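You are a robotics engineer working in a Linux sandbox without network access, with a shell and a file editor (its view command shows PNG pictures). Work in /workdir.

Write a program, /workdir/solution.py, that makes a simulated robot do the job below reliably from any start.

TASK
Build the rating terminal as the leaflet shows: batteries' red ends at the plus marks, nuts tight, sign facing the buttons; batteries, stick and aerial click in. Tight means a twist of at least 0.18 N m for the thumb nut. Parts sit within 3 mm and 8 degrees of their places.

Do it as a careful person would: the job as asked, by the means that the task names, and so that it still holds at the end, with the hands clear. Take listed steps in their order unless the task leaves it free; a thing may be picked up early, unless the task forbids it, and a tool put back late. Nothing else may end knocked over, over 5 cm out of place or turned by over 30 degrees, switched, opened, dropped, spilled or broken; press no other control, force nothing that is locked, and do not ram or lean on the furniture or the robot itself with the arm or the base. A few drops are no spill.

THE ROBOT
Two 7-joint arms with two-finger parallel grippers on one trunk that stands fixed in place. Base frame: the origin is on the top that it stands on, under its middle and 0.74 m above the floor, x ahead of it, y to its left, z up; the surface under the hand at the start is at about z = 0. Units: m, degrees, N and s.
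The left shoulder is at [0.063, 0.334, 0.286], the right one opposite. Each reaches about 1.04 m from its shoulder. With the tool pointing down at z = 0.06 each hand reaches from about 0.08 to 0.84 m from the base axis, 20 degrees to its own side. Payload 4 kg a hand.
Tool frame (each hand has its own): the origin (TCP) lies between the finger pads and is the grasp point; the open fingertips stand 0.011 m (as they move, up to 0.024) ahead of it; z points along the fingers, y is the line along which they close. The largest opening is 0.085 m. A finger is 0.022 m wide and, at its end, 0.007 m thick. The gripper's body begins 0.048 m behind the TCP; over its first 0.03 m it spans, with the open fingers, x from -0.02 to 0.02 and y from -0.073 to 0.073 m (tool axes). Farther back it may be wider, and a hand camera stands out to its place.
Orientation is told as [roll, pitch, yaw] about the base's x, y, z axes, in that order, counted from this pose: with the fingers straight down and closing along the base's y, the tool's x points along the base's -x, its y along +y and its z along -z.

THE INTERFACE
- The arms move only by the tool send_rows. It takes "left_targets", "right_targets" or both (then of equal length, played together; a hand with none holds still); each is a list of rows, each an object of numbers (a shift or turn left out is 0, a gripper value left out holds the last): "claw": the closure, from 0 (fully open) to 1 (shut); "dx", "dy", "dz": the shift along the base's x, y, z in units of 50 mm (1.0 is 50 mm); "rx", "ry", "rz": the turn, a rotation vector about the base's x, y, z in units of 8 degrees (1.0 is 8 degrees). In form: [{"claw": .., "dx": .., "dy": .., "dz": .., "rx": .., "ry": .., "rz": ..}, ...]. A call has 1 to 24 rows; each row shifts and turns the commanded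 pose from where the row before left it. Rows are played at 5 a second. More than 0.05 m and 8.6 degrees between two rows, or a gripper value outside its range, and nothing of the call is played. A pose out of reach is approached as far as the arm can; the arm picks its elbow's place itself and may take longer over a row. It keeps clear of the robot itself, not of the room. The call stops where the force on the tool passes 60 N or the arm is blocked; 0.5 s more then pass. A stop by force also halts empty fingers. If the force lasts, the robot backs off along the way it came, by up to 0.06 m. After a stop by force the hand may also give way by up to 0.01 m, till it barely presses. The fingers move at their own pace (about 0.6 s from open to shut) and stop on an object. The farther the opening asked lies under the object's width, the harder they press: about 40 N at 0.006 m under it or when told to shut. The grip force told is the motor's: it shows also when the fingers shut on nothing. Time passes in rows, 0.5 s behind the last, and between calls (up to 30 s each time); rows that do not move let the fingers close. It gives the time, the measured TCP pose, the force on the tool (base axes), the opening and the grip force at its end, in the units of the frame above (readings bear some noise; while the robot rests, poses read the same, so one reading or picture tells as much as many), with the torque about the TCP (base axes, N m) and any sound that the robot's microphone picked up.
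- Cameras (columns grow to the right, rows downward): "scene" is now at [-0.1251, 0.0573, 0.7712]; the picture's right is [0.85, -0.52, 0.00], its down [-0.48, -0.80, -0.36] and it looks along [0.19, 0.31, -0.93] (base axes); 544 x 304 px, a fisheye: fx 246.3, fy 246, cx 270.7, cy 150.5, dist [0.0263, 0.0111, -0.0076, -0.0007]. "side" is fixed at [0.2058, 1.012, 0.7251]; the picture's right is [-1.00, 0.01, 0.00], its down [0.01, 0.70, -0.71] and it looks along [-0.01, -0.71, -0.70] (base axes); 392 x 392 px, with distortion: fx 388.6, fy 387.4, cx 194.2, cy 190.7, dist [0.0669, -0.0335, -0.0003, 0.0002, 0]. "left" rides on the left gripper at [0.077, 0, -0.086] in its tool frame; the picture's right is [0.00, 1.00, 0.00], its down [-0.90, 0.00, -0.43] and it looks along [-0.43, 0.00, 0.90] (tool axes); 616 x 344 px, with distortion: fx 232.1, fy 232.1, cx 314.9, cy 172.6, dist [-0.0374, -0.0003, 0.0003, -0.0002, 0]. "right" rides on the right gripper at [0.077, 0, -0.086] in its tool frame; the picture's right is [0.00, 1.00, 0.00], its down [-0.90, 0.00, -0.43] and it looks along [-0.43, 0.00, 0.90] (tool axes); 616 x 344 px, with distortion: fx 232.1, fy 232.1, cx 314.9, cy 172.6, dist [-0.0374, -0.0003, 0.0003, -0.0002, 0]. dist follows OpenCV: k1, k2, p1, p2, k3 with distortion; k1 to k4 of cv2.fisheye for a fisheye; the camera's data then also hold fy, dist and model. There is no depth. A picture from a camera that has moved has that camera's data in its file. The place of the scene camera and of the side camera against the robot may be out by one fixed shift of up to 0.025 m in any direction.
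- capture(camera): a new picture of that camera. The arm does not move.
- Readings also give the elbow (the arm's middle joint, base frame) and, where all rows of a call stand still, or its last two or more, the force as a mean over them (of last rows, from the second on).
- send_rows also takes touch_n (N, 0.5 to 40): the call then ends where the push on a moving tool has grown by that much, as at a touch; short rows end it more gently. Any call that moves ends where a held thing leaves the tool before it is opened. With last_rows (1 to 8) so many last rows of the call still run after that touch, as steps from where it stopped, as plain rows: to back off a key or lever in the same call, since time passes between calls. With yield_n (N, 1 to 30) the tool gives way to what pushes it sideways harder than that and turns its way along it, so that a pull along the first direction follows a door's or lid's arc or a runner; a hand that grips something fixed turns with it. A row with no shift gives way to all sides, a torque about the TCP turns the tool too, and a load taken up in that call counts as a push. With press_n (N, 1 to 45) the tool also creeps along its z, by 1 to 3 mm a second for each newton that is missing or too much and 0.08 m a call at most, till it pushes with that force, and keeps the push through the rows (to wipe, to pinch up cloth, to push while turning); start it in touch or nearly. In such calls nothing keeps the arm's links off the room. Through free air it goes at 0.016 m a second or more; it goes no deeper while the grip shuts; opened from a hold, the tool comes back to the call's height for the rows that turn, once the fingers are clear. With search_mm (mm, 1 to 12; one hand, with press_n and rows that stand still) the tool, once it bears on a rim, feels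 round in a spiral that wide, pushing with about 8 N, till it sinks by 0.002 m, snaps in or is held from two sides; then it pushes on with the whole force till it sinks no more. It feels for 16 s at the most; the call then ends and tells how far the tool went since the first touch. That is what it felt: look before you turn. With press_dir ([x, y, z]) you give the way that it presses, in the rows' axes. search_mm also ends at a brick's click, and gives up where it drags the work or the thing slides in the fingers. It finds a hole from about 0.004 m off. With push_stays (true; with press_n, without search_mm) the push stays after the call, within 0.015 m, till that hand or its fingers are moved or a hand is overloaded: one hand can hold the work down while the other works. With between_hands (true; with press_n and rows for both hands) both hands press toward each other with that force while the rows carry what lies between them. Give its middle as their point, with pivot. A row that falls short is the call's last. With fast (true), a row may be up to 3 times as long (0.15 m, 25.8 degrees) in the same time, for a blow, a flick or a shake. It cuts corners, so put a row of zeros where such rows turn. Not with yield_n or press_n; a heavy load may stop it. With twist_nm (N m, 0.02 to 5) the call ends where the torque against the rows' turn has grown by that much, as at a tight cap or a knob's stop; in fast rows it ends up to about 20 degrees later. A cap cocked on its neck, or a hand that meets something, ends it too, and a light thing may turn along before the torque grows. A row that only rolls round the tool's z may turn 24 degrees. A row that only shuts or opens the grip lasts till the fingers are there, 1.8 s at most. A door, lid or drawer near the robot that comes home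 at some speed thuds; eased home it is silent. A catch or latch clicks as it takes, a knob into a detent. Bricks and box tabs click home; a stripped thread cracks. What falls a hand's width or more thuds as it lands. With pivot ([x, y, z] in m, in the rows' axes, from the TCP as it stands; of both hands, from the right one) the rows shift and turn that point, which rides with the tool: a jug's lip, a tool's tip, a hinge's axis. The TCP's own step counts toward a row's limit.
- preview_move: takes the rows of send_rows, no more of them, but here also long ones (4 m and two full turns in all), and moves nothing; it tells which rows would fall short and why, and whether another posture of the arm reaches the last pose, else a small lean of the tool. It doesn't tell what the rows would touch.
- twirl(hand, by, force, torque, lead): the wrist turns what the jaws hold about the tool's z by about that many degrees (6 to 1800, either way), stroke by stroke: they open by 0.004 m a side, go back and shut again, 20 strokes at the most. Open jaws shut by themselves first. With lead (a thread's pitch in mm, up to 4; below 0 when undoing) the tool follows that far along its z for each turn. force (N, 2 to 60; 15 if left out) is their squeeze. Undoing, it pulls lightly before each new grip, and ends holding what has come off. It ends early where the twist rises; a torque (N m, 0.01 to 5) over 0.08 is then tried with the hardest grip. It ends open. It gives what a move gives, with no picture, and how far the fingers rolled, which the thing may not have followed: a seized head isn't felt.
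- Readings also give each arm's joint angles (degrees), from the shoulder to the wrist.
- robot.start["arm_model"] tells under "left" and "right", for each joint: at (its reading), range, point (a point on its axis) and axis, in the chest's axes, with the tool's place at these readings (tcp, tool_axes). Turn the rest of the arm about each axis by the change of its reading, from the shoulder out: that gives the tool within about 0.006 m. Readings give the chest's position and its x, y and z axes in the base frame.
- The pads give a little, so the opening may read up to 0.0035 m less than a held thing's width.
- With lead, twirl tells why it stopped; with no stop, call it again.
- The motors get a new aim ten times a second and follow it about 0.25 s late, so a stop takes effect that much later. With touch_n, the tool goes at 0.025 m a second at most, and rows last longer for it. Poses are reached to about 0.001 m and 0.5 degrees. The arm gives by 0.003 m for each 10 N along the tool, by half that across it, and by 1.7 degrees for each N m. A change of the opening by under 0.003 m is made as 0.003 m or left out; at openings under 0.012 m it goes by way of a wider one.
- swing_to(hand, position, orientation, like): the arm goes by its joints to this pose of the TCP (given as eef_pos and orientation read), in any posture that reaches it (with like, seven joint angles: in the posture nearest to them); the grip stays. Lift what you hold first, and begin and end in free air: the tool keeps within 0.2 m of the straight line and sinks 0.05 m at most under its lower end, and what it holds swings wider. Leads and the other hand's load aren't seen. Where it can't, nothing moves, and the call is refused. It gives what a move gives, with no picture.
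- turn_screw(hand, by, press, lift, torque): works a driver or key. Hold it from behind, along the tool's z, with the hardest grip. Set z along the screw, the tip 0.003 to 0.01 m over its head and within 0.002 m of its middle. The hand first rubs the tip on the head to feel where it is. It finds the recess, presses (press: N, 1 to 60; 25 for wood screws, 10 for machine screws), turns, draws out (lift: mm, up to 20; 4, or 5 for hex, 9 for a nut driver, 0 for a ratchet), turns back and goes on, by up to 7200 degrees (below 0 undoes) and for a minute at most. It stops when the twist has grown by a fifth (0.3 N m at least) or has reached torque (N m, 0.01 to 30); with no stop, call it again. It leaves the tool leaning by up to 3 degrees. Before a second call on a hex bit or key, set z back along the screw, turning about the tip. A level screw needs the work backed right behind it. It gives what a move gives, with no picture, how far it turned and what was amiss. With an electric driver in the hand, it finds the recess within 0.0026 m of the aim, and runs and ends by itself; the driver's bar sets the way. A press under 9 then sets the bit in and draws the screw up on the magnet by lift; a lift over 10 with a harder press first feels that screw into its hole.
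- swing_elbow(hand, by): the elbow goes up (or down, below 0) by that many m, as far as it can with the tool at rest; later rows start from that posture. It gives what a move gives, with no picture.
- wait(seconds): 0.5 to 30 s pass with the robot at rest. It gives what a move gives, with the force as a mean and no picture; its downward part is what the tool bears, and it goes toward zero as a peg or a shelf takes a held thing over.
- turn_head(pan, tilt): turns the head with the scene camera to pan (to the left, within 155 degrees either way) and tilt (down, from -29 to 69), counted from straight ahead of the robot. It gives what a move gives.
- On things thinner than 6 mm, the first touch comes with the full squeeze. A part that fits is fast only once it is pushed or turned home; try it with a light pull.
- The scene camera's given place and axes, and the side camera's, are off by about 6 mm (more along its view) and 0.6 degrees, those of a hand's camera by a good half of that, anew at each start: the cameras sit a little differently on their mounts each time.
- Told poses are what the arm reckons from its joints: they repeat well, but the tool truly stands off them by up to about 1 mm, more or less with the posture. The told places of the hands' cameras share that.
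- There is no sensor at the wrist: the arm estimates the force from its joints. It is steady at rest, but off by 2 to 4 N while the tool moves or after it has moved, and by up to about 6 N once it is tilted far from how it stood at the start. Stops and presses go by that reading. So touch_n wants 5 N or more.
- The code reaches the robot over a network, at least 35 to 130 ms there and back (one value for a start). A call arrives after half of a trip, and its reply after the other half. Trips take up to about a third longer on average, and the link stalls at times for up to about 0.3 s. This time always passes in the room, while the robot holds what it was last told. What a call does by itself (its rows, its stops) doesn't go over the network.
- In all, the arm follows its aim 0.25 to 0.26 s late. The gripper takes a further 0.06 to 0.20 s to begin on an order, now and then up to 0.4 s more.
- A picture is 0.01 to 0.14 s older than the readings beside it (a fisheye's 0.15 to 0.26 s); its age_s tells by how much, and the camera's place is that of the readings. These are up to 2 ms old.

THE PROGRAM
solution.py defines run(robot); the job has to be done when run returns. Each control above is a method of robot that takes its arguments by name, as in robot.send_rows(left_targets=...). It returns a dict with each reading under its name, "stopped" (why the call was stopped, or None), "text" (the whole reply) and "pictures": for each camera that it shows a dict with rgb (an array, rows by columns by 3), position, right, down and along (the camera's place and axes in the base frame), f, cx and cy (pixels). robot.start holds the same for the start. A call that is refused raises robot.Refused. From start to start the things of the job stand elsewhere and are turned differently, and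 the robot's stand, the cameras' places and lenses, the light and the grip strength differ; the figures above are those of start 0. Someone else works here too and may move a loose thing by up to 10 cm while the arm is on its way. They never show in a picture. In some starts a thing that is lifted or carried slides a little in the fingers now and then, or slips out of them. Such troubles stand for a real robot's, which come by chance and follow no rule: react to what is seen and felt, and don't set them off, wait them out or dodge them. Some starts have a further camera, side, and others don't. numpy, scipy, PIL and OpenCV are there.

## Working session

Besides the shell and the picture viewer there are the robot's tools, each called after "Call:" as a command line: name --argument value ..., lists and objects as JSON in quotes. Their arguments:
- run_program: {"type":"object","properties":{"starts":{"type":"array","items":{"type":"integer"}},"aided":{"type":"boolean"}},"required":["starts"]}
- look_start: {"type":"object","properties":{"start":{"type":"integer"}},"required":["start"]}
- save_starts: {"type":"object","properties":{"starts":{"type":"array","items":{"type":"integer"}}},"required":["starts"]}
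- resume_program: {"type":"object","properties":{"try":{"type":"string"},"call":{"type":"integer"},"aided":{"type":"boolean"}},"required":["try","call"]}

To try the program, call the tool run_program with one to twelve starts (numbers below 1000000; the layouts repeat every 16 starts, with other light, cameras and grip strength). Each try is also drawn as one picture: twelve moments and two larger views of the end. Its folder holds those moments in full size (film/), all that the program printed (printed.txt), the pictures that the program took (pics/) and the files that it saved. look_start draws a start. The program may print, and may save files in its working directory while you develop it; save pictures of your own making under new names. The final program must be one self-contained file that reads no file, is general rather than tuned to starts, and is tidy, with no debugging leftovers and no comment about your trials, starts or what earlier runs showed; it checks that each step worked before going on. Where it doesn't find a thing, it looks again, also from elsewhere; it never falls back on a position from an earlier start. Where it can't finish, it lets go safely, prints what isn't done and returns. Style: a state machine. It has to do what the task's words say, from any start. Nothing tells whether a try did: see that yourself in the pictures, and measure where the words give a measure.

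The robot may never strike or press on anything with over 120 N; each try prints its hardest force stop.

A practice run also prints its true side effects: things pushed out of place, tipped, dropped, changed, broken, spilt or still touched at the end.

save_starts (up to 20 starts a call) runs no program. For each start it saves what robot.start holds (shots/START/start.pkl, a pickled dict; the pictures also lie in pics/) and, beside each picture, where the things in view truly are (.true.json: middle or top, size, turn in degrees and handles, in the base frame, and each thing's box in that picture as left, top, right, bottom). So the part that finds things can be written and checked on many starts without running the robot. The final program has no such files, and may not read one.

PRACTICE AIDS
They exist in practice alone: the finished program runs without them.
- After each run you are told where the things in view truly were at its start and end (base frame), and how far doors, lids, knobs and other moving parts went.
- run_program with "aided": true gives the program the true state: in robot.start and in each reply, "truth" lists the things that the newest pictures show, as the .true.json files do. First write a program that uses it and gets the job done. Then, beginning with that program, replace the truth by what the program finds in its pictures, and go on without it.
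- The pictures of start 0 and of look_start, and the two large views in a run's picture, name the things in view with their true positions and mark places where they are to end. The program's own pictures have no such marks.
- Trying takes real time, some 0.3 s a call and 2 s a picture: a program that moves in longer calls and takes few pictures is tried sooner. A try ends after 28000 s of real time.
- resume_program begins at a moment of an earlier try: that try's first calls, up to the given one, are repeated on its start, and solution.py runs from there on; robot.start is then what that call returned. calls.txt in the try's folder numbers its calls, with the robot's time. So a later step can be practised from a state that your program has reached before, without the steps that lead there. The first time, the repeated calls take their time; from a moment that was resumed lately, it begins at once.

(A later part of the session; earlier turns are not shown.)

```bash
cd /workdir; sed -n 286,334p src/40_job.py; cat src/30_arm.py
```

```text
        self.arm.line(backed(tool, 0.035))
        if self.arm.feel(tool, 5 * MM, 9) and apart(self.arm.pose, tool)[0] > 2 * MM:
            raise Setback(f"the fingers met something on the way to the {name}")

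    # ---- the states: getting to know the table

    def rise(self):
        for arm in self.arms:
            x, _, z = arm.pose[:3, 3]
            arm.line(moved(arm.aim, (min(0, 0.42 - x), 0, 0.34 - z)), 0.045)
        return self.survey

    def survey(self):
        """Finds the table's ends, the large things and the leaflet."""
        self.look_everywhere(0.05 * bool(self.case.tries))
        self.see_table()
        self.find_large(self.tray, self.case, self.board, self.plate)
        if self.leaflet is None:
            self.leaflet = find_leaflet(Evidence(self.views, self.bodies()), self.table)
        if self.case.pose is None:
            raise Setback("the case was not found")
        return self.calibrate

    def calibrate(self):
        """Finds how each camera sits on its hand, from views of the case all round."""
        for arm in self.arms:
            self.use(arm)
            views = []
            for bearing, opening in ((-120, 0.085), (-40, 0.03), (40, 0.06), (120, 0.015)):
                arm.grip(opening)
                views += self.view_from(self.case.pose[:3, 3], 0.14, bearing)
            if len(views) < 2:
                raise Setback("the case could not be viewed")
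            arm.mount, pose, quality = calibrate(views, CASE, self.case.pose, self.furniture)
            if quality < 0.6:
                raise Setback(f"the {arm.side} camera's place was not found")
            if arm is self.left:
                self.set_case(pose)
            arm.offset = arm.offset + self.case.pose[:3, 3] - pose[:3, 3]
            for view in self.views + views:
                if view.side == arm.side:
                    view.mount, view.offset = arm.mount, arm.offset
        self.read_marks(views)
        return self.find_parts

    def read_marks(self, views):
        """Turns each battery's seat so that its red end lies at the bay's plus mark."""
        spots = np.array([(x, y, 0) for x in range(-3, 4) for y in range(-3, 4)]) * MM
        for battery in self.parts[:len(BAYS)]:


# --------------------------------------------------------------------------- the arms

UPPER_ARM, FOREARM, WRIST = 0.4208, 0.3143, 0.3095


class Setback(Exception):
    """A move or a step did not turn out as planned."""


class NoWay(Setback):
    """An arm cannot get to where it should go."""


class Stuck(Setback):
    """A part stands in its seat but does not go home."""


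def pointing(position, yaw, pitch=0):
    """A tool pose that points down, turned by yaw and pitched about its closing axis."""
    return level(*position, yaw) @ frame(TOOL_DOWN) @ turn(EY, pitch)


def heading(T):
    """A tool's orientation as its yaw (degrees) and the rotation vector that tips it from upright."""
    attitude = Rotation.from_matrix(T[:3, :3] @ TOOL_DOWN)
    yaw = np.degrees(2 * np.arctan2(*attitude.as_quat()[2:]))
    return yaw, (Rotation.from_euler("z", -yaw, degrees=True) * attitude).as_rotvec()


def between(A, B, step=0.04, degrees=8.0):
    """Poses on the straight way from A (left out) to B."""
    far, turned = apart(A, B)
    count = max(1, int(np.ceil(max(far / step, turned / degrees) - 1e-6)))
    spin = to_twist(inverse(A) @ B)[3:]
    return [moved(A @ from_twist(np.r_[0, 0, 0, spin * t]), (B[:3, 3] - A[:3, 3]) * t) for t in np.arange(1, count + 1) / count]


def row(A, B):
    step = (B[:3, 3] - A[:3, 3]) / 0.05
    spin = Rotation.from_matrix(B[:3, :3] @ A[:3, :3].T).as_rotvec(degrees=True) / 8
    return dict(zip(("dx", "dy", "dz", "rx", "ry", "rz"), np.r_[step, spin].tolist()))


def arch(start, goal, height, bulge, spin, timing):
    """A way that rises to height, crosses over with a bulge away from the robot and sinks to the goal.

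    It turns by spin degrees; timing is the share of the crossing at which it does so, or None for all along.
    """
    (yaw, tipped), (_, tipped_at_goal) = heading(start), heading(goal)
    a, b = (np.r_[T[:2, 3], max(T[2, 3], height)] for T in (start, goal))
    keys = np.array([(0, 0), (1, 1)] if timing is None else [(0, 0), (timing, 0), (timing, 1), (1, 1)], float)
    sway = np.degrees(length(tipped_at_goal - tipped))
    poses = [start]
    for first, last in zip(keys, keys[1:]):
        crossed, turned = last - first
        count = int(np.ceil(max(crossed * (length(b - a) + 2 * bulge) / 0.036, np.hypot(turned * spin, crossed * sway) / 7.6)))
        for t, u in np.linspace(first, last, count + 1):
            attitude = turn(EZ, yaw + u * spin) @ from_twist(np.r_[0, 0, 0, tipped + t * (tipped_at_goal - tipped)])
            poses.append(moved(attitude @ frame(TOOL_DOWN), a + t * (b - a) + np.sin(np.pi * t) * bulge * EX))
    way = [start]
    for pose in poses[1:] + [goal]:
        if np.abs(pose - way[-1]).max() > 1e-5:
            way += between(way[-1], pose, 0.045, 8.3)
    return way


class Linkage:
    """An arm's chain of joints. It foresees the postures that a way leads to: the arm follows with the least motion."""

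    def __init__(self, model, chest):
        self.points = np.vstack([model["point"], model["tcp"]]) + chest
        self.axes, self.at, self.attitude = unit(model["axis"]), np.array(model["at"]), np.array(model["tool_axes"]).T
        self.ends = np.minimum(np.abs(model["range"]).max(1), (180, 180, 120, 180, 120, 180, 180))

    def chain(self, postures):
        """For rows of joint angles: the places of the joints and the TCP, the tool's attitude, and the Jacobian."""
        own = Rotation.from_rotvec(((postures - self.at).T[..., None] * self.axes[:, None]).reshape(-1, 3), degrees=True)
        turns = np.array(list(itertools.accumulate(own.as_matrix().reshape(7, -1, 3, 3), np.matmul)))
        links = np.einsum("knij,kj->nki", turns, np.diff(self.points, axis=0))
        points = self.points[0] + np.pad(links.cumsum(1), ((0, 0), (1, 0), (0, 0)))
        hinges = np.einsum("knij,kj->nki", turns, self.axes)
        jacobian = np.concatenate([np.cross(hinges, points[:, -1:] - points[:, :-1]), hinges], 2).swapaxes(1, 2)
        return points, turns[-1] @ self.attitude, jacobian

    def toward(self, postures, pose):
        points, attitudes, J = self.chain(postures)
        miss = np.c_[pose[:3, 3] - points[:, -1], Rotation.from_matrix(pose[:3, :3] @ attitudes.swapaxes(1, 2)).as_rotvec()]
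        motion = J.swapaxes(1, 2) @ np.linalg.solve(J @ J.swapaxes(1, 2) + 1e-5 * np.eye(6), miss[..., None])
        return postures + np.degrees(motion[..., 0])

    def swivels(self, posture, pose, count):
        """Postures that keep the tool at its pose, in order: count small steps to either side of the given one."""
        found = collections.deque([np.array(posture)])
        for side, add in ((-1, found.appendleft), (1, found.append)):
            posture = found[-1]
            free = side * np.linalg.svd(self.chain(posture[None])[2][0])[2][-1]
            for _ in range(count):
                onward = np.linalg.svd(self.chain(posture[None])[2][0])[2][-1]
                free = onward * np.sign(onward @ free)
                posture = self.toward(posture[None] + 6 * free, pose)[0]
                add(posture)
        return np.array(found)

    def unease(self, postures, bodies):
        """For each posture: how near it is to the joints' ends or its elbow to a body (1 is too near), and how askew it is."""
        elbows = self.chain(postures)[0][:, 3]
        gaps = np.min([shape.gap(carry(inverse(T), elbows)) for shape, T in bodies], 0)
        spare = np.delete(self.ends - np.abs(postures), 3, 1).min(1)
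        return np.maximum(np.maximum((0.13 - gaps) / 0.065, (30 - spare) / 28), 0), np.abs(postures[:, 2]) / 55


class Arm:
    """One arm with its gripper and hand camera. Poses are corrected by what that camera has shown."""

    def __init__(self, robot, readings, side):
        self.robot, self.readings, self.side = robot, readings, side
        self.sign = 1 if side == "left" else -1
        self.shoulder = np.array([0.06, 0.33 * self.sign, 0.2858])
        self.linkage = Linkage(readings["arm_model"][side], readings["chest position"])
        self.mount, self.offset, self.bias = NOMINAL_MOUNT, np.zeros(3), np.zeros(3)
        self.aim = self.parking = self.pose
        self.other, self.clicked = None, False

    def read(self, name):
        return self.readings[f"{self.side}_{name}"]

    @property
    def pose(self):
        attitude = Rotation.from_euler("xyz", self.read("orientation"), degrees=True).as_matrix()
        return frame(attitude @ TOOL_DOWN, self.read("eef_pos") + self.bias)

    @property
    def width(self):
        return float(np.clip(self.read("grip_width"), 0, FULL_OPENING + 0.0003))

    @property
    def force(self):
        return np.array(self.read("wrist_force"))

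    @property
    def bodies(self):
        """Rough stand-ins for the hand and the elbow, as seen by the other arm."""
        hand = Shape([rod(0, 0, 100, -420, 25, UNSEEN, None)])
        return [(hand, self.pose), (Shape([rod(0, 0, 70, -70, 70, UNSEEN, None)]), frame(None, self.read("elbow")))]

    def postures(self, poses):
        """For each pose: how far the wrist is from the shoulder, how it is bent and how the hand is rolled."""
        poses = np.asarray(poses)
        fingers = poses[:, :3, 2]
        wrist = poses[:, :3, 3] - WRIST * fingers - self.shoulder
        span = lengths(wrist)
        sag = np.arccos(np.clip((span ** 2 + FOREARM ** 2 - UPPER_ARM ** 2) / (2 * span * FOREARM), -1, 1))
        slope = (np.arcsin(wrist[:, 2] / span) - sag)[:, None]
        forearm = np.cos(slope) * unit(wrist * (1, 1, 0)) + np.sin(slope) * EZ
        hinge = np.cross(forearm, fingers)
        bend = np.arctan2(lengths(hinge), (forearm * fingers).sum(1))
        roll = np.arctan2((hinge * poses[:, :3, 0]).sum(1), -(hinge * poses[:, :3, 1]).sum(1))
        return span, np.degrees(bend), np.degrees(roll)

    def strain(self, poses):
        """For each pose: 0 if it is reached with ease, more near the arm's limits, infinite beyond them."""
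        span, bend, roll = self.postures(poses)
        nearness = np.stack([(0.275 - span) / 0.03, (span - 0.69) / 0.032, (bend - 100) / 12, (20 - bend) / 17,
                             (np.abs(roll) - 135) / 38])
        return np.where(nearness.max(0) > 1, np.inf, (np.maximum(nearness, 0) ** 2).sum(0))

    def crowded(self, poses):
        """For each pose: 0 if it is well away from the other hand's parking place, more near it, infinite too near."""
        gaps = np.min([lengths((poses[:, :3, 3] - back * poses[:, :3, 2] - self.other.parking[:3, 3])[:, :2]) for back in (0, WRIST)], 0)
        return np.where(gaps < 0.21, np.inf, (np.maximum(0.3 - gaps, 0) / 0.05) ** 2)

    def take(self, reply):
        self.readings.update({name: value for name, value in reply.items() if name != "pictures"})
        self.clicked |= any(line.startswith("heard") and ("snap" in line or "click" in line) for line in reply["text"].splitlines())
        return reply["stopped"]

    def rows(self, poses):
        return [row(A, B) for A, B in zip([self.aim] + poses, poses)]

    def play(self, poses, **options):
        """Runs through the poses; gives the reason if the robot stopped short of the last."""
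        for first in range(0, len(poses), 24):
            part = poses[first:first + 24]
            stopped = self.take(self.robot.send_rows(**{f"{self.side}_targets": self.rows(part)}, **options))
            self.aim = self.pose if stopped or "press_n" in options else part[-1]
            if stopped:
                return stopped
        return None

    def follow(self, way):
        """Goes a way through free air, and makes up for a shortfall at its end."""
        for _ in range(3):
            stopped = self.play(way)
            far, turned = apart(self.pose, way[-1])
            if not stopped and far < 2.5 * MM and turned < 1.5:
                return
            self.aim = self.pose
            if stopped or far > 0.04 or length(self.force) > 12:
                break
            way = between(self.aim, way[-1])
        raise Setback(stopped) if stopped else NoWay(f"the {self.side} arm fell short")

    def line(self, goal, step=0.03):
        self.follow(between(self.aim, goal, step))

    def feel(self, goal, step, newtons):
        """Goes slowly toward the goal; tells whether the hand met something."""
        return bool(self.play(between(self.aim, goal, step), touch_n=newtons))

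    def press(self, newtons, rows=5, **options):
        self.play([self.aim] * rows, press_n=newtons, press_dir=[0, 0, -1], **options)

    def press_to_click(self):
        """Presses ever harder until something clicks, and eases off."""
        for newtons in (25, 36, 45):
            if not self.clicked:
                self.press(newtons)
        for _ in range(4):
            if not self.clicked and self.force[2] < 51:
                self.play([moved(self.aim, -MM * EZ)])
        self.aim = self.pose
        self.ease()

    def ease(self):
        """Takes the push off what the hand bears on."""
        for _ in range(6):
            if self.force[2] < 6:
                break
            self.play([moved(self.aim, (self.force[2] - 2) / 3 * MM * EZ)])
            self.aim = self.pose

    def grip(self, width):
        claw = float(np.clip(1 - width / FULL_OPENING, 0, 1))
        self.take(self.robot.send_rows(**{f"{self.side}_targets": [{"claw": claw}]}))

    def twirl(self, degrees, pitch, torque):
        """Screws what is between the fingers; gives how far they rolled, and the reason if they stopped short."""
        reply = self.robot.twirl(hand=self.side, by=float(degrees), force=25, torque=torque, lead=float(np.copysign(pitch, degrees)))
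        stopped = self.take(reply)
        self.aim = self.pose
        return reply["fingers rolled"], stopped

    def wrench(self, degrees):
        """Turns what is between the fingers a little; gives the twist that it bore, by what letting go takes off."""
        opening, twists = self.width, []
        if self.read("joint angles")[-1] > 130:
            self.line(self.aim @ turn(EZ, -40))
        self.grip(0)
        self.play([self.aim @ turn(EZ, degrees)])
        for width in (0, opening):
            twists.append(self.read("torque")[2])
            self.grip(width)
        return np.mean(twists) - self.read("torque")[2]

    def swing(self, goal, posture):
        orientation = Rotation.from_matrix(goal[:3, :3] @ TOOL_DOWN).as_euler("xyz", degrees=True)
        self.take(self.robot.swing_to(hand=self.side, position=(goal[:3, 3] - self.bias).tolist(),
                                      orientation=orientation.tolist(), like=np.array(posture, float).tolist()))
        self.aim = self.pose

    def untangle(self, goal):
        """Rises and goes to the goal by the joints, which brings them back from their ends."""
        self.play(between(self.aim, moved(self.aim, max(0, 0.28 - self.aim[2, 3]) * EZ), 0.03))
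        self.swing(goal, (0, 10, 0, 100, 0, 70, 0))

    def look(self):
        view = View(self.robot.capture(camera=self.side)["pictures"][self.side], self.mount, self.width, self.offset)
        self.bias = self.bias + view.tool[:3, 3] - self.pose[:3, 3]
        self.aim = moved(self.aim, 0.6 * (view.tool[:3, 3] - self.aim[:3, 3]))
        return view

    def can_follow(self, way):
        """Asks the robot whether it can go this way without meeting itself."""
        stride = int(np.ceil(len(way) / 24))
        rows = self.rows(way[::-1][::stride][::-1])
        return "every row is in reach" in self.robot.preview_move(**{f"{self.side}_targets": rows})["text"]

    def ways(self, start, goal, balls, bodies):
        """Ways from start to goal that the arm reaches and that keep clear of the bodies: the roomy and low ones first."""
        rooms = np.minimum((0.015, 0.002), clearance([start, goal], balls, bodies, 0.02) - 0.002)
        spin = wrap(heading(goal)[0] - heading(start)[0])
        for room, height, bulge, timing in itertools.product(rooms, (0, 0.11, 0.15, 0.2, 0.27, 0.36), (0, 0.07, 0.15), (None, 0.5, 0, 1)):
            if 0 < height < min(start[2, 3], goal[2, 3]):
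                continue
            for degrees in (spin, spin - np.copysign(360, spin)):
                way = arch(start, goal, height, bulge, degrees, timing)
                out_of_reach = np.isinf(self.strain(way))
                strays = out_of_reach[np.argmin(out_of_reach):].any()
                if strays or np.abs(np.diff(self.postures(way)[2])).max(initial=0) > 60:
                    continue
                if clearance(way, balls, bodies, room) >= room:
                    yield way[1:] or way

    def set_elbow(self, way, bodies, now=24):
        """Swivels the elbow to where it will fare best along the way; tells whether it will do there."""
        pose, furniture = self.aim, [bodies[index] for index in unseen(bodies)]
        starts = self.linkage.swivels(self.read("joint angles"), pose, now)
        courses = np.array(list(itertools.accumulate(way, self.linkage.toward, initial=starts)))
        near, askew = (values.reshape(courses.shape[:2]) for values in self.linkage.unease(courses.reshape(-1, 7), furniture))
        on_the_swivel = np.r_[np.maximum.accumulate(near[0, now::-1])[:0:-1], np.maximum.accumulate(near[0, now:])]
        effort = np.abs(np.arange(len(starts)) - now)
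        costs = 3 * near.max(0) ** 2 + (3 * near ** 2 + askew ** 2).mean(0) + askew[-1] ** 2 + 0.3 * (effort > 0) + 0.02 * effort
        costs[np.maximum(on_the_swivel, near.max(0)) > max(1, near[0, now] + 0.02)] = np.inf
        best = costs.argmin()
        if np.isinf(costs[best]):
            return False
        for index in np.linspace(now, best, 1 + (effort[best] + 3) // 4)[1:]:
            self.swing(pose, starts[round(index)])
        return True

    def travel(self, goal, bodies, load=np.zeros((0, 4)), onward=()):
        """Goes to the goal through free air, provided that it could go on from there through `onward`."""
        balls = np.concatenate([hand_balls(round(self.width, 3)), load])
        for way in itertools.islice(self.ways(self.aim, goal, balls, bodies), 0, 13, 4):
            if self.set_elbow(way + list(onward), bodies) and self.can_follow(way + list(onward)):
                self.follow(way)
                return
        raise NoWay(f"the {self.side} arm has no way there")
```

```bash
cd /workdir; cat src/25_finding.py; cat src/15_models.py
```

```text
# --------------------------------------------------------------------------- finding things

CELL = 0.004
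GRID = np.stack(np.meshgrid(np.arange(-0.06, 0.7, CELL), np.arange(-0.8, 1.12, CELL), [0.0], indexing="ij"), -1)[:, :, 0]


def lookup(image, pixels, outside):
    pixels = np.asarray(pixels, np.float32)
    return cv2.remap(image, pixels[..., 0], pixels[..., 1], cv2.INTER_LINEAR, borderValue=outside)


class Evidence:
    """What some views show beyond the bodies that are known already."""

    def __init__(self, views, known):
        self.views, self.known = views, known
        self.depths, self.expected, self.maps = [], [], {}
        for view in views:
            rows, columns = view.rgb.shape[:2]
            pixels = np.stack(np.meshgrid(np.arange(0.5, columns, 2), np.arange(0.5, rows, 2)), -1)
            bodies, rays = known + view.hiding, view.rays(pixels.reshape(-1, 2))
            depth, colour, owner = cast(bodies, view.eye, rays)
            height = np.where(owner < 0, 0, view.eye[2] + np.minimum(depth, 9) * rays[:, 2]).reshape(pixels.shape[:2])
            depth[np.isin(owner, unseen(bodies))] = 0
            depth = cv2.erode(depth.reshape(pixels.shape[:2]).astype(np.float32), np.ones((2, 2), np.uint8))
            self.depths.append(cv2.resize(depth, (columns, rows), interpolation=cv2.INTER_NEAREST))
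            self.expected.append(tones(colour.reshape(*pixels.shape[:2], 3).astype(np.float32)))
            self.expected[-1]["black"][np.hypot(*np.gradient(height)) > 0.3 * MM] = 1  # a side may be in deep shade

    def map(self, tone):
        """For each view: 1 where it has the tone unexpectedly, -1 where it lacks it, 0 where that tells nothing."""
        if tone not in self.maps:
            self.maps[tone] = []
            for view, expected in zip(self.views, self.expected):
                usual = cv2.resize(cv2.dilate(expected[tone], np.ones((3, 3), np.uint8)), view.rgb.shape[1::-1])
                printed = 0.7 * view.tones["white"] if tone in HUES else 0
                self.maps[tone].append(np.minimum(2 * view.tones[tone] - 1 + printed, 1 - usual).astype(np.float32))
        return self.maps[tone]

    def ballots(self, points, tone):
        """For each view: whether it sees the points, and its vote (-1 to 1) for the tone there."""
        for view, depth, image in zip(self.views, self.depths, self.map(tone)):
            pixels = view.project(points)
            seen = lookup(depth, pixels, 0) > 0.985 * lengths(points - view.eye) - 2 * MM
            yield seen, lookup(image, pixels, 0) * seen

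    def votes(self, points, tone):
        """The sum of the views' votes for this tone at each point, and how many see the point."""
        seen, votes = zip(np.zeros((2, *points.shape[:-1])), *self.ballots(points, tone))
        return np.sum(votes, 0), np.sum(seen, 0)

    def plan(self, tone, z, where):
        """The votes for a tone over the table's grid at height z, within a mask."""
        rows, columns = (slice(hits.min(), hits.max() + 1) for hits in np.nonzero(where))
        total, count = self.votes(GRID[rows, columns] + z * EZ, tone)
        plan = np.zeros(where.shape, np.float32)
        plan[rows, columns] = total / (count + 0.5)
        return plan * where

    def backing(self, shape, poses):
        """For each pose of a small shape: how well (-1 to 1) the views show its paints, and by how many pixels."""
        total, whole = np.zeros((2, len(poses)))
        for tone, points, areas, shows in shape.tinted:
            world = points @ poses[:, :3, :3].transpose(0, 2, 1) + poses[:, None, :3, 3]
            for view, (seen, votes) in zip(self.views, self.ballots(world, tone)):
                eyes = np.einsum("nij,ni->nj", poses[:, :3, :3], view.eye - poses[:, :3, 3])
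                facing = np.maximum(eyes @ areas.T - (points * areas).sum(1), 0) * shows[(eyes @ BEARINGS.T).argmax(1)]
                pixels = facing * view.f[0] ** 2 / lengths(view.eye - world) ** 3
                total, whole = total + (pixels * votes).sum(1), whole + (pixels * seen).sum(1)
        return total / (whole + 20), total

    def cover(self, shape, T):
        """Like backing, for one pose but pixel by pixel."""
        total = whole = 0
        for index, view in enumerate(self.views):
            corners = view.project(carry(T, shape.corners))
            (u0, v0), (u1, v1) = np.clip([corners.min(0), corners.max(0) + 1], 0, view.rgb.shape[1::-1]).astype(int)
            u, v = (axis.ravel() for axis in np.meshgrid(np.arange(u0, u1), np.arange(v0, v1)))
            depth, colour, owner = cast([(shape, T)], view.eye, view.rays(np.c_[u, v]))
            seen = (owner == 0) & (self.depths[index][v, u] > 0.985 * depth - 2 * MM)
            for tone, *_ in shape.tinted:
                painted = seen & (lengths(unit(colour) - unit(PAINTS[tone])) < 1e-3)
                total, whole = total + self.map(tone)[index][v, u] @ painted, whole + painted.sum()
        return total / (whole + 20), total

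    def around(self, point, count=3):
        """The same, from the nearest views that have the point in plain sight."""
        sights = sorted((length(point - view.eye), index) for index, view in enumerate(self.views)
                        if lookup(self.depths[index], view.project(point[None, None]), 0) > 0 and view.inside(view.project(point), 12))
        part = copy.copy(self)
        part.views, part.depths, part.expected = ([items[index] for _, index in sights[:count]]
                                                  for items in (self.views, self.depths, self.expected))
        part.maps = {}
        return part


def table_ends(evidence):
    """How far along y the table's wood is seen to go, to the right and to the left."""
    total, count = evidence.votes(GRID[15:165:3], "any")
    bare = (total < 0).sum(0) > 0.15 * (count > 0).sum(0) + 1
    y = GRID[0, :, 1]
    return y[~bare & (y < -0.3)].max(initial=y[0]), y[~bare & (y > 0.65)].min(initial=y[-1])


def rectangles(plan, size, count):
    """The likeliest level poses (x, y, yaw up to a half turn) of a rectangle of votes that has others around it."""
    reach = int(np.hypot(*size) / 2 / CELL) + 6
    offsets = np.stack(np.meshgrid(*[np.arange(-reach, reach + 1) * CELL] * 2, [0.0], indexing="ij"), -1)[:, :, 0]
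    yaws, scores = np.arange(0, 180, 3.0), []
    for yaw in yaws:
        beyond = (np.abs(carry(turn(EZ, -yaw), offsets)[..., :2]) - np.divide(size, 2)).max(-1)
        inside, rim = ramp(-beyond, 0, CELL / 2), np.clip(-beyond / CELL, -1, 1) * (np.abs(beyond) < 4 * CELL)
        scores.append(cv2.filter2D(plan, -1, inside / inside.sum() / 2 + rim / np.abs(rim).sum(), borderType=cv2.BORDER_CONSTANT))
    scores = np.array(scores)
    for _ in range(count):
        k, i, j = np.unravel_index(scores.argmax(), scores.shape)
        if scores[k, i, j] > 0.35:
            yield level(*GRID[i, j], yaws[k])
        scores[np.abs(wrap(2 * (yaws - yaws[k]))) < 30, max(i - 5, 0):i + 6, max(j - 5, 0):j + 6] = 0


def find_leaflet(evidence, where):
    """The pose of the leaflet's stand, by the straight foot of its sheet."""
    plan = evidence.plan("any", 0, where & (GRID[..., 0] > 0.36))
    plan = np.clip(2.5 * plan + 1.1, -1, 1) * (np.abs(plan) > 0.01)
    for spot in rectangles(plan, (0.43, 0.044), 1):
        return spot if spot[0, 1] > 0 else spot @ turn(EZ, 180)
    return None


def levels(bodies, spot):
    """The heights that something could rest on around a spot."""
    eye = np.r_[spot[:2], 1.0]
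    points = np.concatenate([[spot], ring(spot, 0.012, 0.012)[0], ring(spot, 0.024, 0.024)[0]])
    rays = unit(points - eye)
    heights = np.round(1 + cast(bodies, eye, rays)[0] * rays[:, 2], 3)
    values, counts = np.unique(heights[heights < 0.06], return_counts=True)
    return values[np.argsort(-counts)[:2]] if len(values) else [0.0]


def resting(shape, attitude, spot, z):
    """The pose with this attitude that has the shape's brightest part over spot and its lowest point at z."""
    origin = np.r_[spot[:2], 0] - carry(attitude, shape.tinted[-1][1].mean(0))
    return moved(attitude, np.r_[origin[:2], z - carry(attitude, shape.corners)[:, 2].min()])


class Flat:
    """How a large flat thing is found: by its tone, at one of the heights, within a leeway.

    A thing whose pattern repeats along its length with some pitch is also tried one step to either side.
    Small things that usually stand on it, given as contents with their poses, speak for a pose that has them in view.
    """

    def __init__(self, shape, tone, heights, leeway, pitch=0, contents=()):
        self.shape, self.tone, self.heights, self.leeway, self.contents = shape, tone, heights, leeway, contents
        self.steps = sorted({-pitch, 0, pitch})

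    def refine(self, evidence, pose):
        views = evidence.around(carry(pose, self.shape.middle)).views or evidence.views[-2:]
        pose, quality = max((fit(views, self.shape, pose @ shift(step, 0, 0), evidence.known, self.leeway, (8, 6, 5, 4, 3, 3, 2, 2, 1.5))
                             for step in self.steps), key=lambda found: found[1])
        return pose, quality + sum(0.1 * max(evidence.backing(shape, [pose] @ home)[0][0], 0) for shape, home in self.contents)

    def near(self, evidence, pose):
        """Its pose if it is about where it was, else None."""
        pose, quality = self.refine(evidence, pose)
        return pose if quality > 0.55 else None

    def find(self, evidence, where):
        """Its pose if it lies within the mask, else None."""
        best, pose = 0.4, None
        for spot in rectangles(evidence.plan(self.tone, self.heights[0] + 0.01, where), (self.shape.hi - self.shape.lo)[:2], 3):
            for z, flip in itertools.product(self.heights, (0, 180)):
                T, quality = self.refine(evidence, spot @ level(0, 0, z, flip))
                if quality > best:
                    best, pose = quality, T
            if best > 0.55:
                break
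        return pose


Finding = collections.namedtuple("Finding", "score merit usual pose")


class Small:
    """How a small painted thing is found.

    rests are the ways it can lie: (axis, degrees about it, how usual that is, mm that it sinks into a hole).
    """

    def __init__(self, shape, rests):
        self.shape = shape
        self.ways = [(turn(EZ, yaw) @ turn(axis, degrees), usual, sum(sunk) * MM) for axis, degrees, usual, *sunk in rests
                     for yaw in ([0] if shape.round.all() and degrees % 180 == 0 else range(0, 360, 15))]

    def traced(self, evidence, pose):
        """The pose shifted to where the views have its edges, and how well they match there."""
        shifts = np.array([(x, y, 0) for x in range(-6, 7) for y in range(-6, 7) if x * x + y * y < 40]) * 1.1 * MM
        matches = [Edges(view, self.shape, pose, evidence.known + view.hiding) for view in evidence.views]
        support = sum(edges.support(pose, shifts) for edges in matches) / (sum(edges.weights.sum() for edges in matches) + 10)
        return moved(pose, shifts[support.argmax()]), support.max()

    def guesses(self, evidence, spot):
        """The ways of lying near a spot that the views back best, by its paint or by its edges, and how usual they are."""
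        ways = [(resting(self.shape, attitude, spot, z - sunk), usual) for z in levels(evidence.known, spot)
                for attitude, usual, sunk in self.ways if z >= sunk]
        poses, usual = (np.array(column) for column in zip(*ways))
        for step, share in ((6 * MM, 0.3), (4 * MM, 0.45), (2 * MM, 0.6)):
            tried = np.array([shift(x * step, y * step, 0) for x in (-1, 0, 1) for y in (-1, 0, 1)])[None] @ poses[:, None]
            scores = evidence.backing(self.shape, tried.reshape(-1, 4, 4))[1].reshape(len(poses), -1)
            if scores.max() <= 0:
                return []
            keep = scores.max(1) > share * scores.max()
            poses, usual = tried[keep, scores.argmax(1)[keep]], usual[keep]
        painted = scores.max(1)[keep] * usual
        traced, supports = zip(*(self.traced(evidence, pose) for pose in poses))
        return ([(traced[k], usual[k]) for k in np.argsort(-usual * supports)[:8]]
                + [(poses[k], usual[k]) for k in {*np.argsort(-painted)[:3], np.lexsort((painted, usual))[-1]}])

    def confirm(self, evidence, guesses):
        """The best of the guesses after refining them by their edges, and its merit (0 to 1)."""
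        def judged(usual, T, quality):
            share, pixels = evidence.cover(self.shape, T)
            return Finding(usual * pixels * (0.5 + quality), (quality + share) / 2, usual, T)

        views, known = evidence.views, evidence.known
        found = [judged(usual, *fit(views, self.shape, T, known, slack((4, 4, 0.8), (1.5, 1.5, 8)), (4, 3, 3, 2, 2, 1.5)))
                 for T, usual in guesses if views and evidence.backing(self.shape, T[None])[0][0] > -0.2]
        for _, _, usual, T in sorted(found, key=lambda finding: -finding.score)[:2]:
            found.append(judged(usual, *refit(views, self.shape, T, known, slack((2, 2, 0.5), (1, 1, 8)))))
            found.append(judged(0.88 * usual, *fit(views, self.shape, T, known, slack(4, 12), (5, 4, 4, 3, 3, 3, 2, 2, 1.5))))
        best = max(found, key=lambda finding: finding.score, default=Finding(0, 0, 0, None))
        return best.pose, best.merit

    def at(self, evidence, spot, *more):
        evidence = evidence.around(spot)
        return self.confirm(evidence, self.guesses(evidence, spot) + list(more))

    def near(self, evidence, pose):
        """Its pose if it is about where it was, else None."""
        pose, merit = self.at(evidence, carry(pose, self.shape.tinted[-1][1].mean(0)), (pose, 0.93))
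        return pose if merit > 0.45 else None

    def find(self, evidence, where):
        """Its pose if it lies within the mask, else None."""
        tone, points = self.shape.tinted[-1][:2]
        size = int(np.clip(np.median(np.ptp(points, axis=0)) * 0.7 / CELL, 2, 5))
        heights = (0.007, 0.02, 0.033, 0.046)
        plans = np.array([cv2.blur(evidence.plan(tone, z, where) - ~where, (size, size)) for z in heights])
        pose, best = None, 0.35
        for _ in range(6):
            k, i, j = np.unravel_index(plans.argmax(), plans.shape)
            if plans[k, i, j] <= 0 or best > 0.6:
                break
            plans[:, max(i - 4, 0):i + 5, max(j - 4, 0):j + 5] = -1
            T, merit = self.at(evidence, GRID[i, j] + heights[k] * EZ)
            if merit > best:
                pose, best = T, merit
        return pose


class Printed(Small):
    """How the sign is found: of the four poses that have the same outline, the one that has its stars where they show."""

    STARS = np.array([(x, -2.1, z) for x in range(-26, 27, 2) for z in (62, 64, 66)]) * MM

    def stars(self, evidence, T):
        """How well (-1 to 1) the views show yellow on blue at the place of the stars; 0 if none shows that place."""
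        points, votes = carry(T, self.STARS), []
        for view, (seen, _) in zip(evidence.views, evidence.ballots(points[None], "blue")):
            if seen.mean() > 0.6 and unit(points.mean(0) - view.eye) @ T[:3, 1] > 0.2:
                red, _, blue = view.sample(view.project(points[None]))[seen].T
                votes.append(np.clip(5 * np.percentile((red - blue) / (blue + 10), 80) + 1.2, -1, 1))
        return sum(votes) / (len(votes) + 0.1)

    def righted(self, evidence, pose):
        middle = frame(None, self.shape.middle)
        poses = [pose] + [pose @ middle @ turn(axis, 180) @ inverse(middle) for axis in (EZ, EY, EX)]
        return poses[np.argmax([self.stars(evidence, T) - 0.1 * rank - 2 * (T[2, 2] < -0.5) for rank, T in enumerate(poses)])]

    def confirm(self, evidence, guesses):
        pose, merit = super().confirm(evidence, guesses)
        return pose if pose is None else self.righted(evidence, pose), merit


# --------------------------------------------------------------------------- the things (sizes in mm)

WOOD, WHITE, STEEL, BLACK = (200, 170, 120), (225, 228, 228), (205, 205, 205), (36, 37, 40)
HOLE, SLATE, GREY, BRASS = (6, 6, 8), (105, 113, 124), (132, 139, 149), (185, 145, 35)
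UNSEEN = (20, 20, 20)  # marks solids that only hide things: their edges are never matched
PAINTS = {"red": (200, 38, 30), "orange": (230, 120, 20), "yellow": (230, 200, 35), "teal": (22, 150, 160),
          "green": (35, 155, 55), "purple": (105, 38, 165), "blue": (25, 78, 180), "black": BLACK}
BUTTON_COLOURS = ("red", "orange", "yellow", "teal", "green")
SIDES = (-1, 1)
BAYS, BAY_Y, MARK_X, MARK_Y = (-67, 0, 67), 36, 20, 16
FLOOR, RAILS, RIM, PLATE_SEAT = 7.2, 11.6, 28.6, 30
STUD_X, STUD_Y, BUTTON_Y, BUTTON_PITCH, BLOCK_Y, SOCKET_X = 113, 36, -34, 42, 46, 67
PLATE_TOP, BOARD_TOP, TRAY_TOP = 3.8, 3, 12


def case_shape():
    wall, shaded = (130, 140, 155), (70, 78, 92)
    solids = [box(0, 0, 264, 134, 0, FLOOR, SLATE, None)]
    solids += [box(0, BUTTON_Y + side * 15, 236, 6, FLOOR, RAILS, (128, 138, 150), "top") for side in SIDES]
    for side in SIDES:
        solids += [box(0, side * 68.1, 270, 3.8, 0, RIM, wall, "all"), box(side * 133.1, 0, 3.8, 132.4, 0, RIM, wall, "all"),
                   rod(side * STUD_X, STUD_Y, 7, FLOOR, RIM - 0.1, shaded), rod(side * STUD_X, STUD_Y, 7, RIM - 0.1, RIM, wall, "top"),
                   rod(side * STUD_X, STUD_Y, 2.8, RIM, 44, STEEL), rod(side * 110, BUTTON_Y, 2.3, FLOOR, 21, shaded, None)]
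    for x in BAYS:
        solids.append(box(x, BAY_Y, 36, 8, FLOOR, 10.5, BLACK))
        for side in SIDES:
            solids += [patch(x + side * MARK_X, MARK_Y, 9.2, 2.6, FLOOR, (235, 170, 160)),
                       box(x + side * 27.3, BAY_Y, 2.3, 10, FLOOR, 20.5, shaded, None),
                       patch(x + side * 27.3, BAY_Y, 2.3, 10, 20.5, STEEL)]
            solids += [box(x + side * 18, BAY_Y + across * 9, 5.7, 2.7, FLOOR, 18, BLACK) for across in SIDES]
    return Shape(solids)


def board_shape():
    solids = [box(0, 0, 236, 42, 0, BOARD_TOP, (35, 130, 60), "all", [(side * 110, 0, 2.95) for side in SIDES])]
    solids += [rod(k * BUTTON_PITCH, 0, 8.9, BOARD_TOP, 12, (55, 55, 60), "all", 4.1) for k in range(-2, 3)]
    for side in SIDES:
        solids += [box((k - 1.5) * BUTTON_PITCH, side * 11.1, 9, 6, BOARD_TOP, 4, (50, 52, 55), "top") for k in range(4)]
        solids.append(patch(0, side * 17, 200, 3, BOARD_TOP, (175, 165, 70)))
    return Shape(solids)


def plate_shape():
    holes = [(k * BUTTON_PITCH, BUTTON_Y, 14.7) for k in range(-2, 3)] + [(side * STUD_X, STUD_Y, 3.3) for side in SIDES]
    solids = [box(0, 0, 270, 140, 0, PLATE_TOP, WHITE, "all", holes),
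              box(0, BLOCK_Y, 82, 18, PLATE_TOP, 19.8, WHITE), patch(0, BLOCK_Y, 70.6, 4.6, 19.8, BLACK),
              box(-SOCKET_X, BLOCK_Y, 21.6, 13.6, PLATE_TOP, 16.2, (50, 50, 50), "all"), patch(-SOCKET_X, BLOCK_Y, 12.7, 5.3, 16.2, HOLE),
              rod(SOCKET_X, BLOCK_Y, 6.1, PLATE_TOP, 7.8, BRASS, "all"), rod(SOCKET_X, BLOCK_Y, 2.55, 7.8, 14.8, BRASS)]
    solids += [patch((k - 2) * BUTTON_PITCH, -10, 29.7, 7.6, PLATE_TOP, PAINTS[name]) for k, name in enumerate(BUTTON_COLOURS)]
    return Shape(solids)


def tray_shape():
    solids = [box(0, 0, 250, 210, 0, TRAY_TOP, GREY, "all"), box(0, 85, 84, 20, TRAY_TOP, 28, GREY)]
    solids += [rod(50 * k, -80, 4.3, TRAY_TOP, TRAY_TOP + 0.05, HOLE, "top") for k in range(-2, 3)]
    solids += [box(38 * k + 19, y, 5, 3, TRAY_TOP, 16, GREY, None) for k in range(-3, 3) for y in (-34, -15)]
    return Shape(solids)


def button_shape(paint):
    return Shape([rod(0, 0, 3.7, 0, 7, paint, None), rod(0, 0, 17.15, 7, 10, paint, "all"),
                  rod(0, 0, 14, 10, 24, paint, "flanks"), cone(0, 0, 14, 12.1, 24, 30, paint)])


CASE, BOARD, PLATE, TRAY = case_shape(), board_shape(), plate_shape(), tray_shape()
BATTERY = Shape([rod(0, 0, 7, -24.5, 9, BLACK, "all"), rod(0, 0, 7, 9, 24.5, PAINTS["red"], "all")])
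NUT = Shape([rod(0, 0, 12.8, -2.2, 7, BLACK, "all", 3.2), rod(0, 0, 7, -7, -2.2, BLACK, "all", 3.2)])
STICK = Shape([box(0, 0, 12, 4.5, 0, 9, (165, 165, 170)), box(0, 0, 17.4, 8.6, 9, 41.7, PAINTS["purple"], "all")])
AERIAL = Shape([rod(0, 0, 6.3, 0, 28, BLACK, "all"), cone(0, 0, 6.3, 3.9, 28, 79, BLACK)])
SIGN = Shape([box(0, 0, 70, 4, 0, 75, PAINTS["blue"], "all")])
LEAFLET = Shape([box(0, 75 + 6.5 * k, 434, 194 - 13 * k, 22.5 * k, 22.5 * k + 22.5, UNSEEN, None) for k in range(12)])
WALL = Shape([box(0, -500, 3000, 1000, -500, 1500, UNSEEN, None)])
PLATE_REST = Shape([box(0, 100, 136, 276, -100, 100, UNSEEN, None)])  # in the frame of the board that lies on it
FOOTPRINT = np.concatenate([points for points, _ in box(0, 0, 270, 140, 0, 7, UNSEEN, "top").outline(10 * MM)])
TRUNK = Shape([rod(0, 0, 51, 0, 50, UNSEEN, None), rod(0, 0, 44, 50, 88, UNSEEN, None), box(-21, 0, 158, 56, 86, 109, UNSEEN, None),
               box(-25, 0, 85, 34, 109, 400, UNSEEN, None), box(-90, 0, 140, 150, 400, 850, UNSEEN, None)]
              + [rod(60, side * 330, 48, 0, 340, UNSEEN, None) for side in SIDES])

NOMINAL_MOUNT = frame(Rotation.from_euler("ZXZ", (-90, 25.5, 180), degrees=True).as_matrix(), (0.077, 0, -0.0857))
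FULL_OPENING = 0.085
TURNING_HAND = np.array([(*(out * compass(degrees) + z * EZ), 0.023) for out, z in ((0.08, 0.165), (0.068, 0.228))
                         for degrees in range(0, 360, 15)])  # the balls that the camera sweeps through above a nut


def fingertip(width):
    """How far the fingertips stand ahead of the TCP at this opening."""
    return np.sqrt(0.0575 ** 2 - (width / 2 - 0.0057) ** 2) - 0.033


def finger_shape(width, matched=False):
    """The fingers as their own camera sees them: to match with a picture, or to hide what is behind."""
    y, tip = width / 2 / MM, fingertip(width) / MM
    solids = []
    for side in SIDES:
        if matched:
            solids += [box(0, side * (y + 4.15), 22, 5.1, tip - 37.5, tip - 3.5, (250, 250, 250), "all"),
                       box(0, side * (y + 0.8), 21.8, 1.6, tip - 37.5, tip - 3.5, BLACK, "all"),
                       box(0, side * (y + 0.8), 15, 1.6, tip - 3.5, tip - 0.4, BLACK, None),
                       box(0, side * (y + 10), 15, 6.5, tip - 39.5, tip - 7.5, BLACK, "all")]
        else:
            solids += [box(0, side * (y + 3.6), 22.6, 7.2, tip - 38, tip - 2.5, UNSEEN, None),
                       box(0, side * (y + 7), 16, 14, tip - 40, tip + 0.3, UNSEEN, None)]
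        solids += [box(0, side * (y + 18), 28, 32, tip - 62, tip - 42, UNSEEN, None),
                   box(0, side * (37 + y / 2), 40, 64 + y / 4, -95, tip - 56, UNSEEN, None)]
    return Shape(solids + [box(0, 0, 72, 80, -150, -68, UNSEEN, None)])


@functools.lru_cache(maxsize=None)
def hand_balls(width):
    """The gripper, its camera and the wrist as balls (x, y, z, radius) in the tool's frame."""
    y, tip = width / 2 / MM, fingertip(width) / MM
    half = [(x, y + dy, tip, 0) for x in (-11, -5.5, 0, 5.5, 11) for dy in (0, 3.7, 7.4)]
    half += [(x, y + 3.7, tip - z, 3.7) for x in (-7.5, -2.5, 2.5, 7.5) for z in range(4, 39, 5)]
    half += [(x, y + 7.3 + max(0, z - 14) * 0.3, tip - z, 6) for x in (-3, 3) for z in range(13, 45, 6)]
    half += [(x, y + dy, tip - 50, 9) for x in (-7, 7) for dy in (9, 23)]
    half += [(x, (y + 23) * (1 - t) + (55 + y / 5) * t, (tip - 50) * (1 - t) - 85 * t, 10) for x in (-9, 9) for t in (0.33, 0.67, 1)]
    half += [(x, y / 2 + 12, tip / 2 - 52, 12) for x in (-8, 8)] + [(62, 25, -160, 24), (0, 10, -102, 38)]
    rest = [(80, 0, -97, 22), (55, 0, -118, 16), (-48, 0, -110, 22), (0, 0, -140, 42)] + [(0, 0, -z, 48) for z in (185, 230, 275, 320)]
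    half = np.array(half, float)
    return np.concatenate([half, half * (1, -1, 1, 1), np.array(rest, float)]) * MM
```

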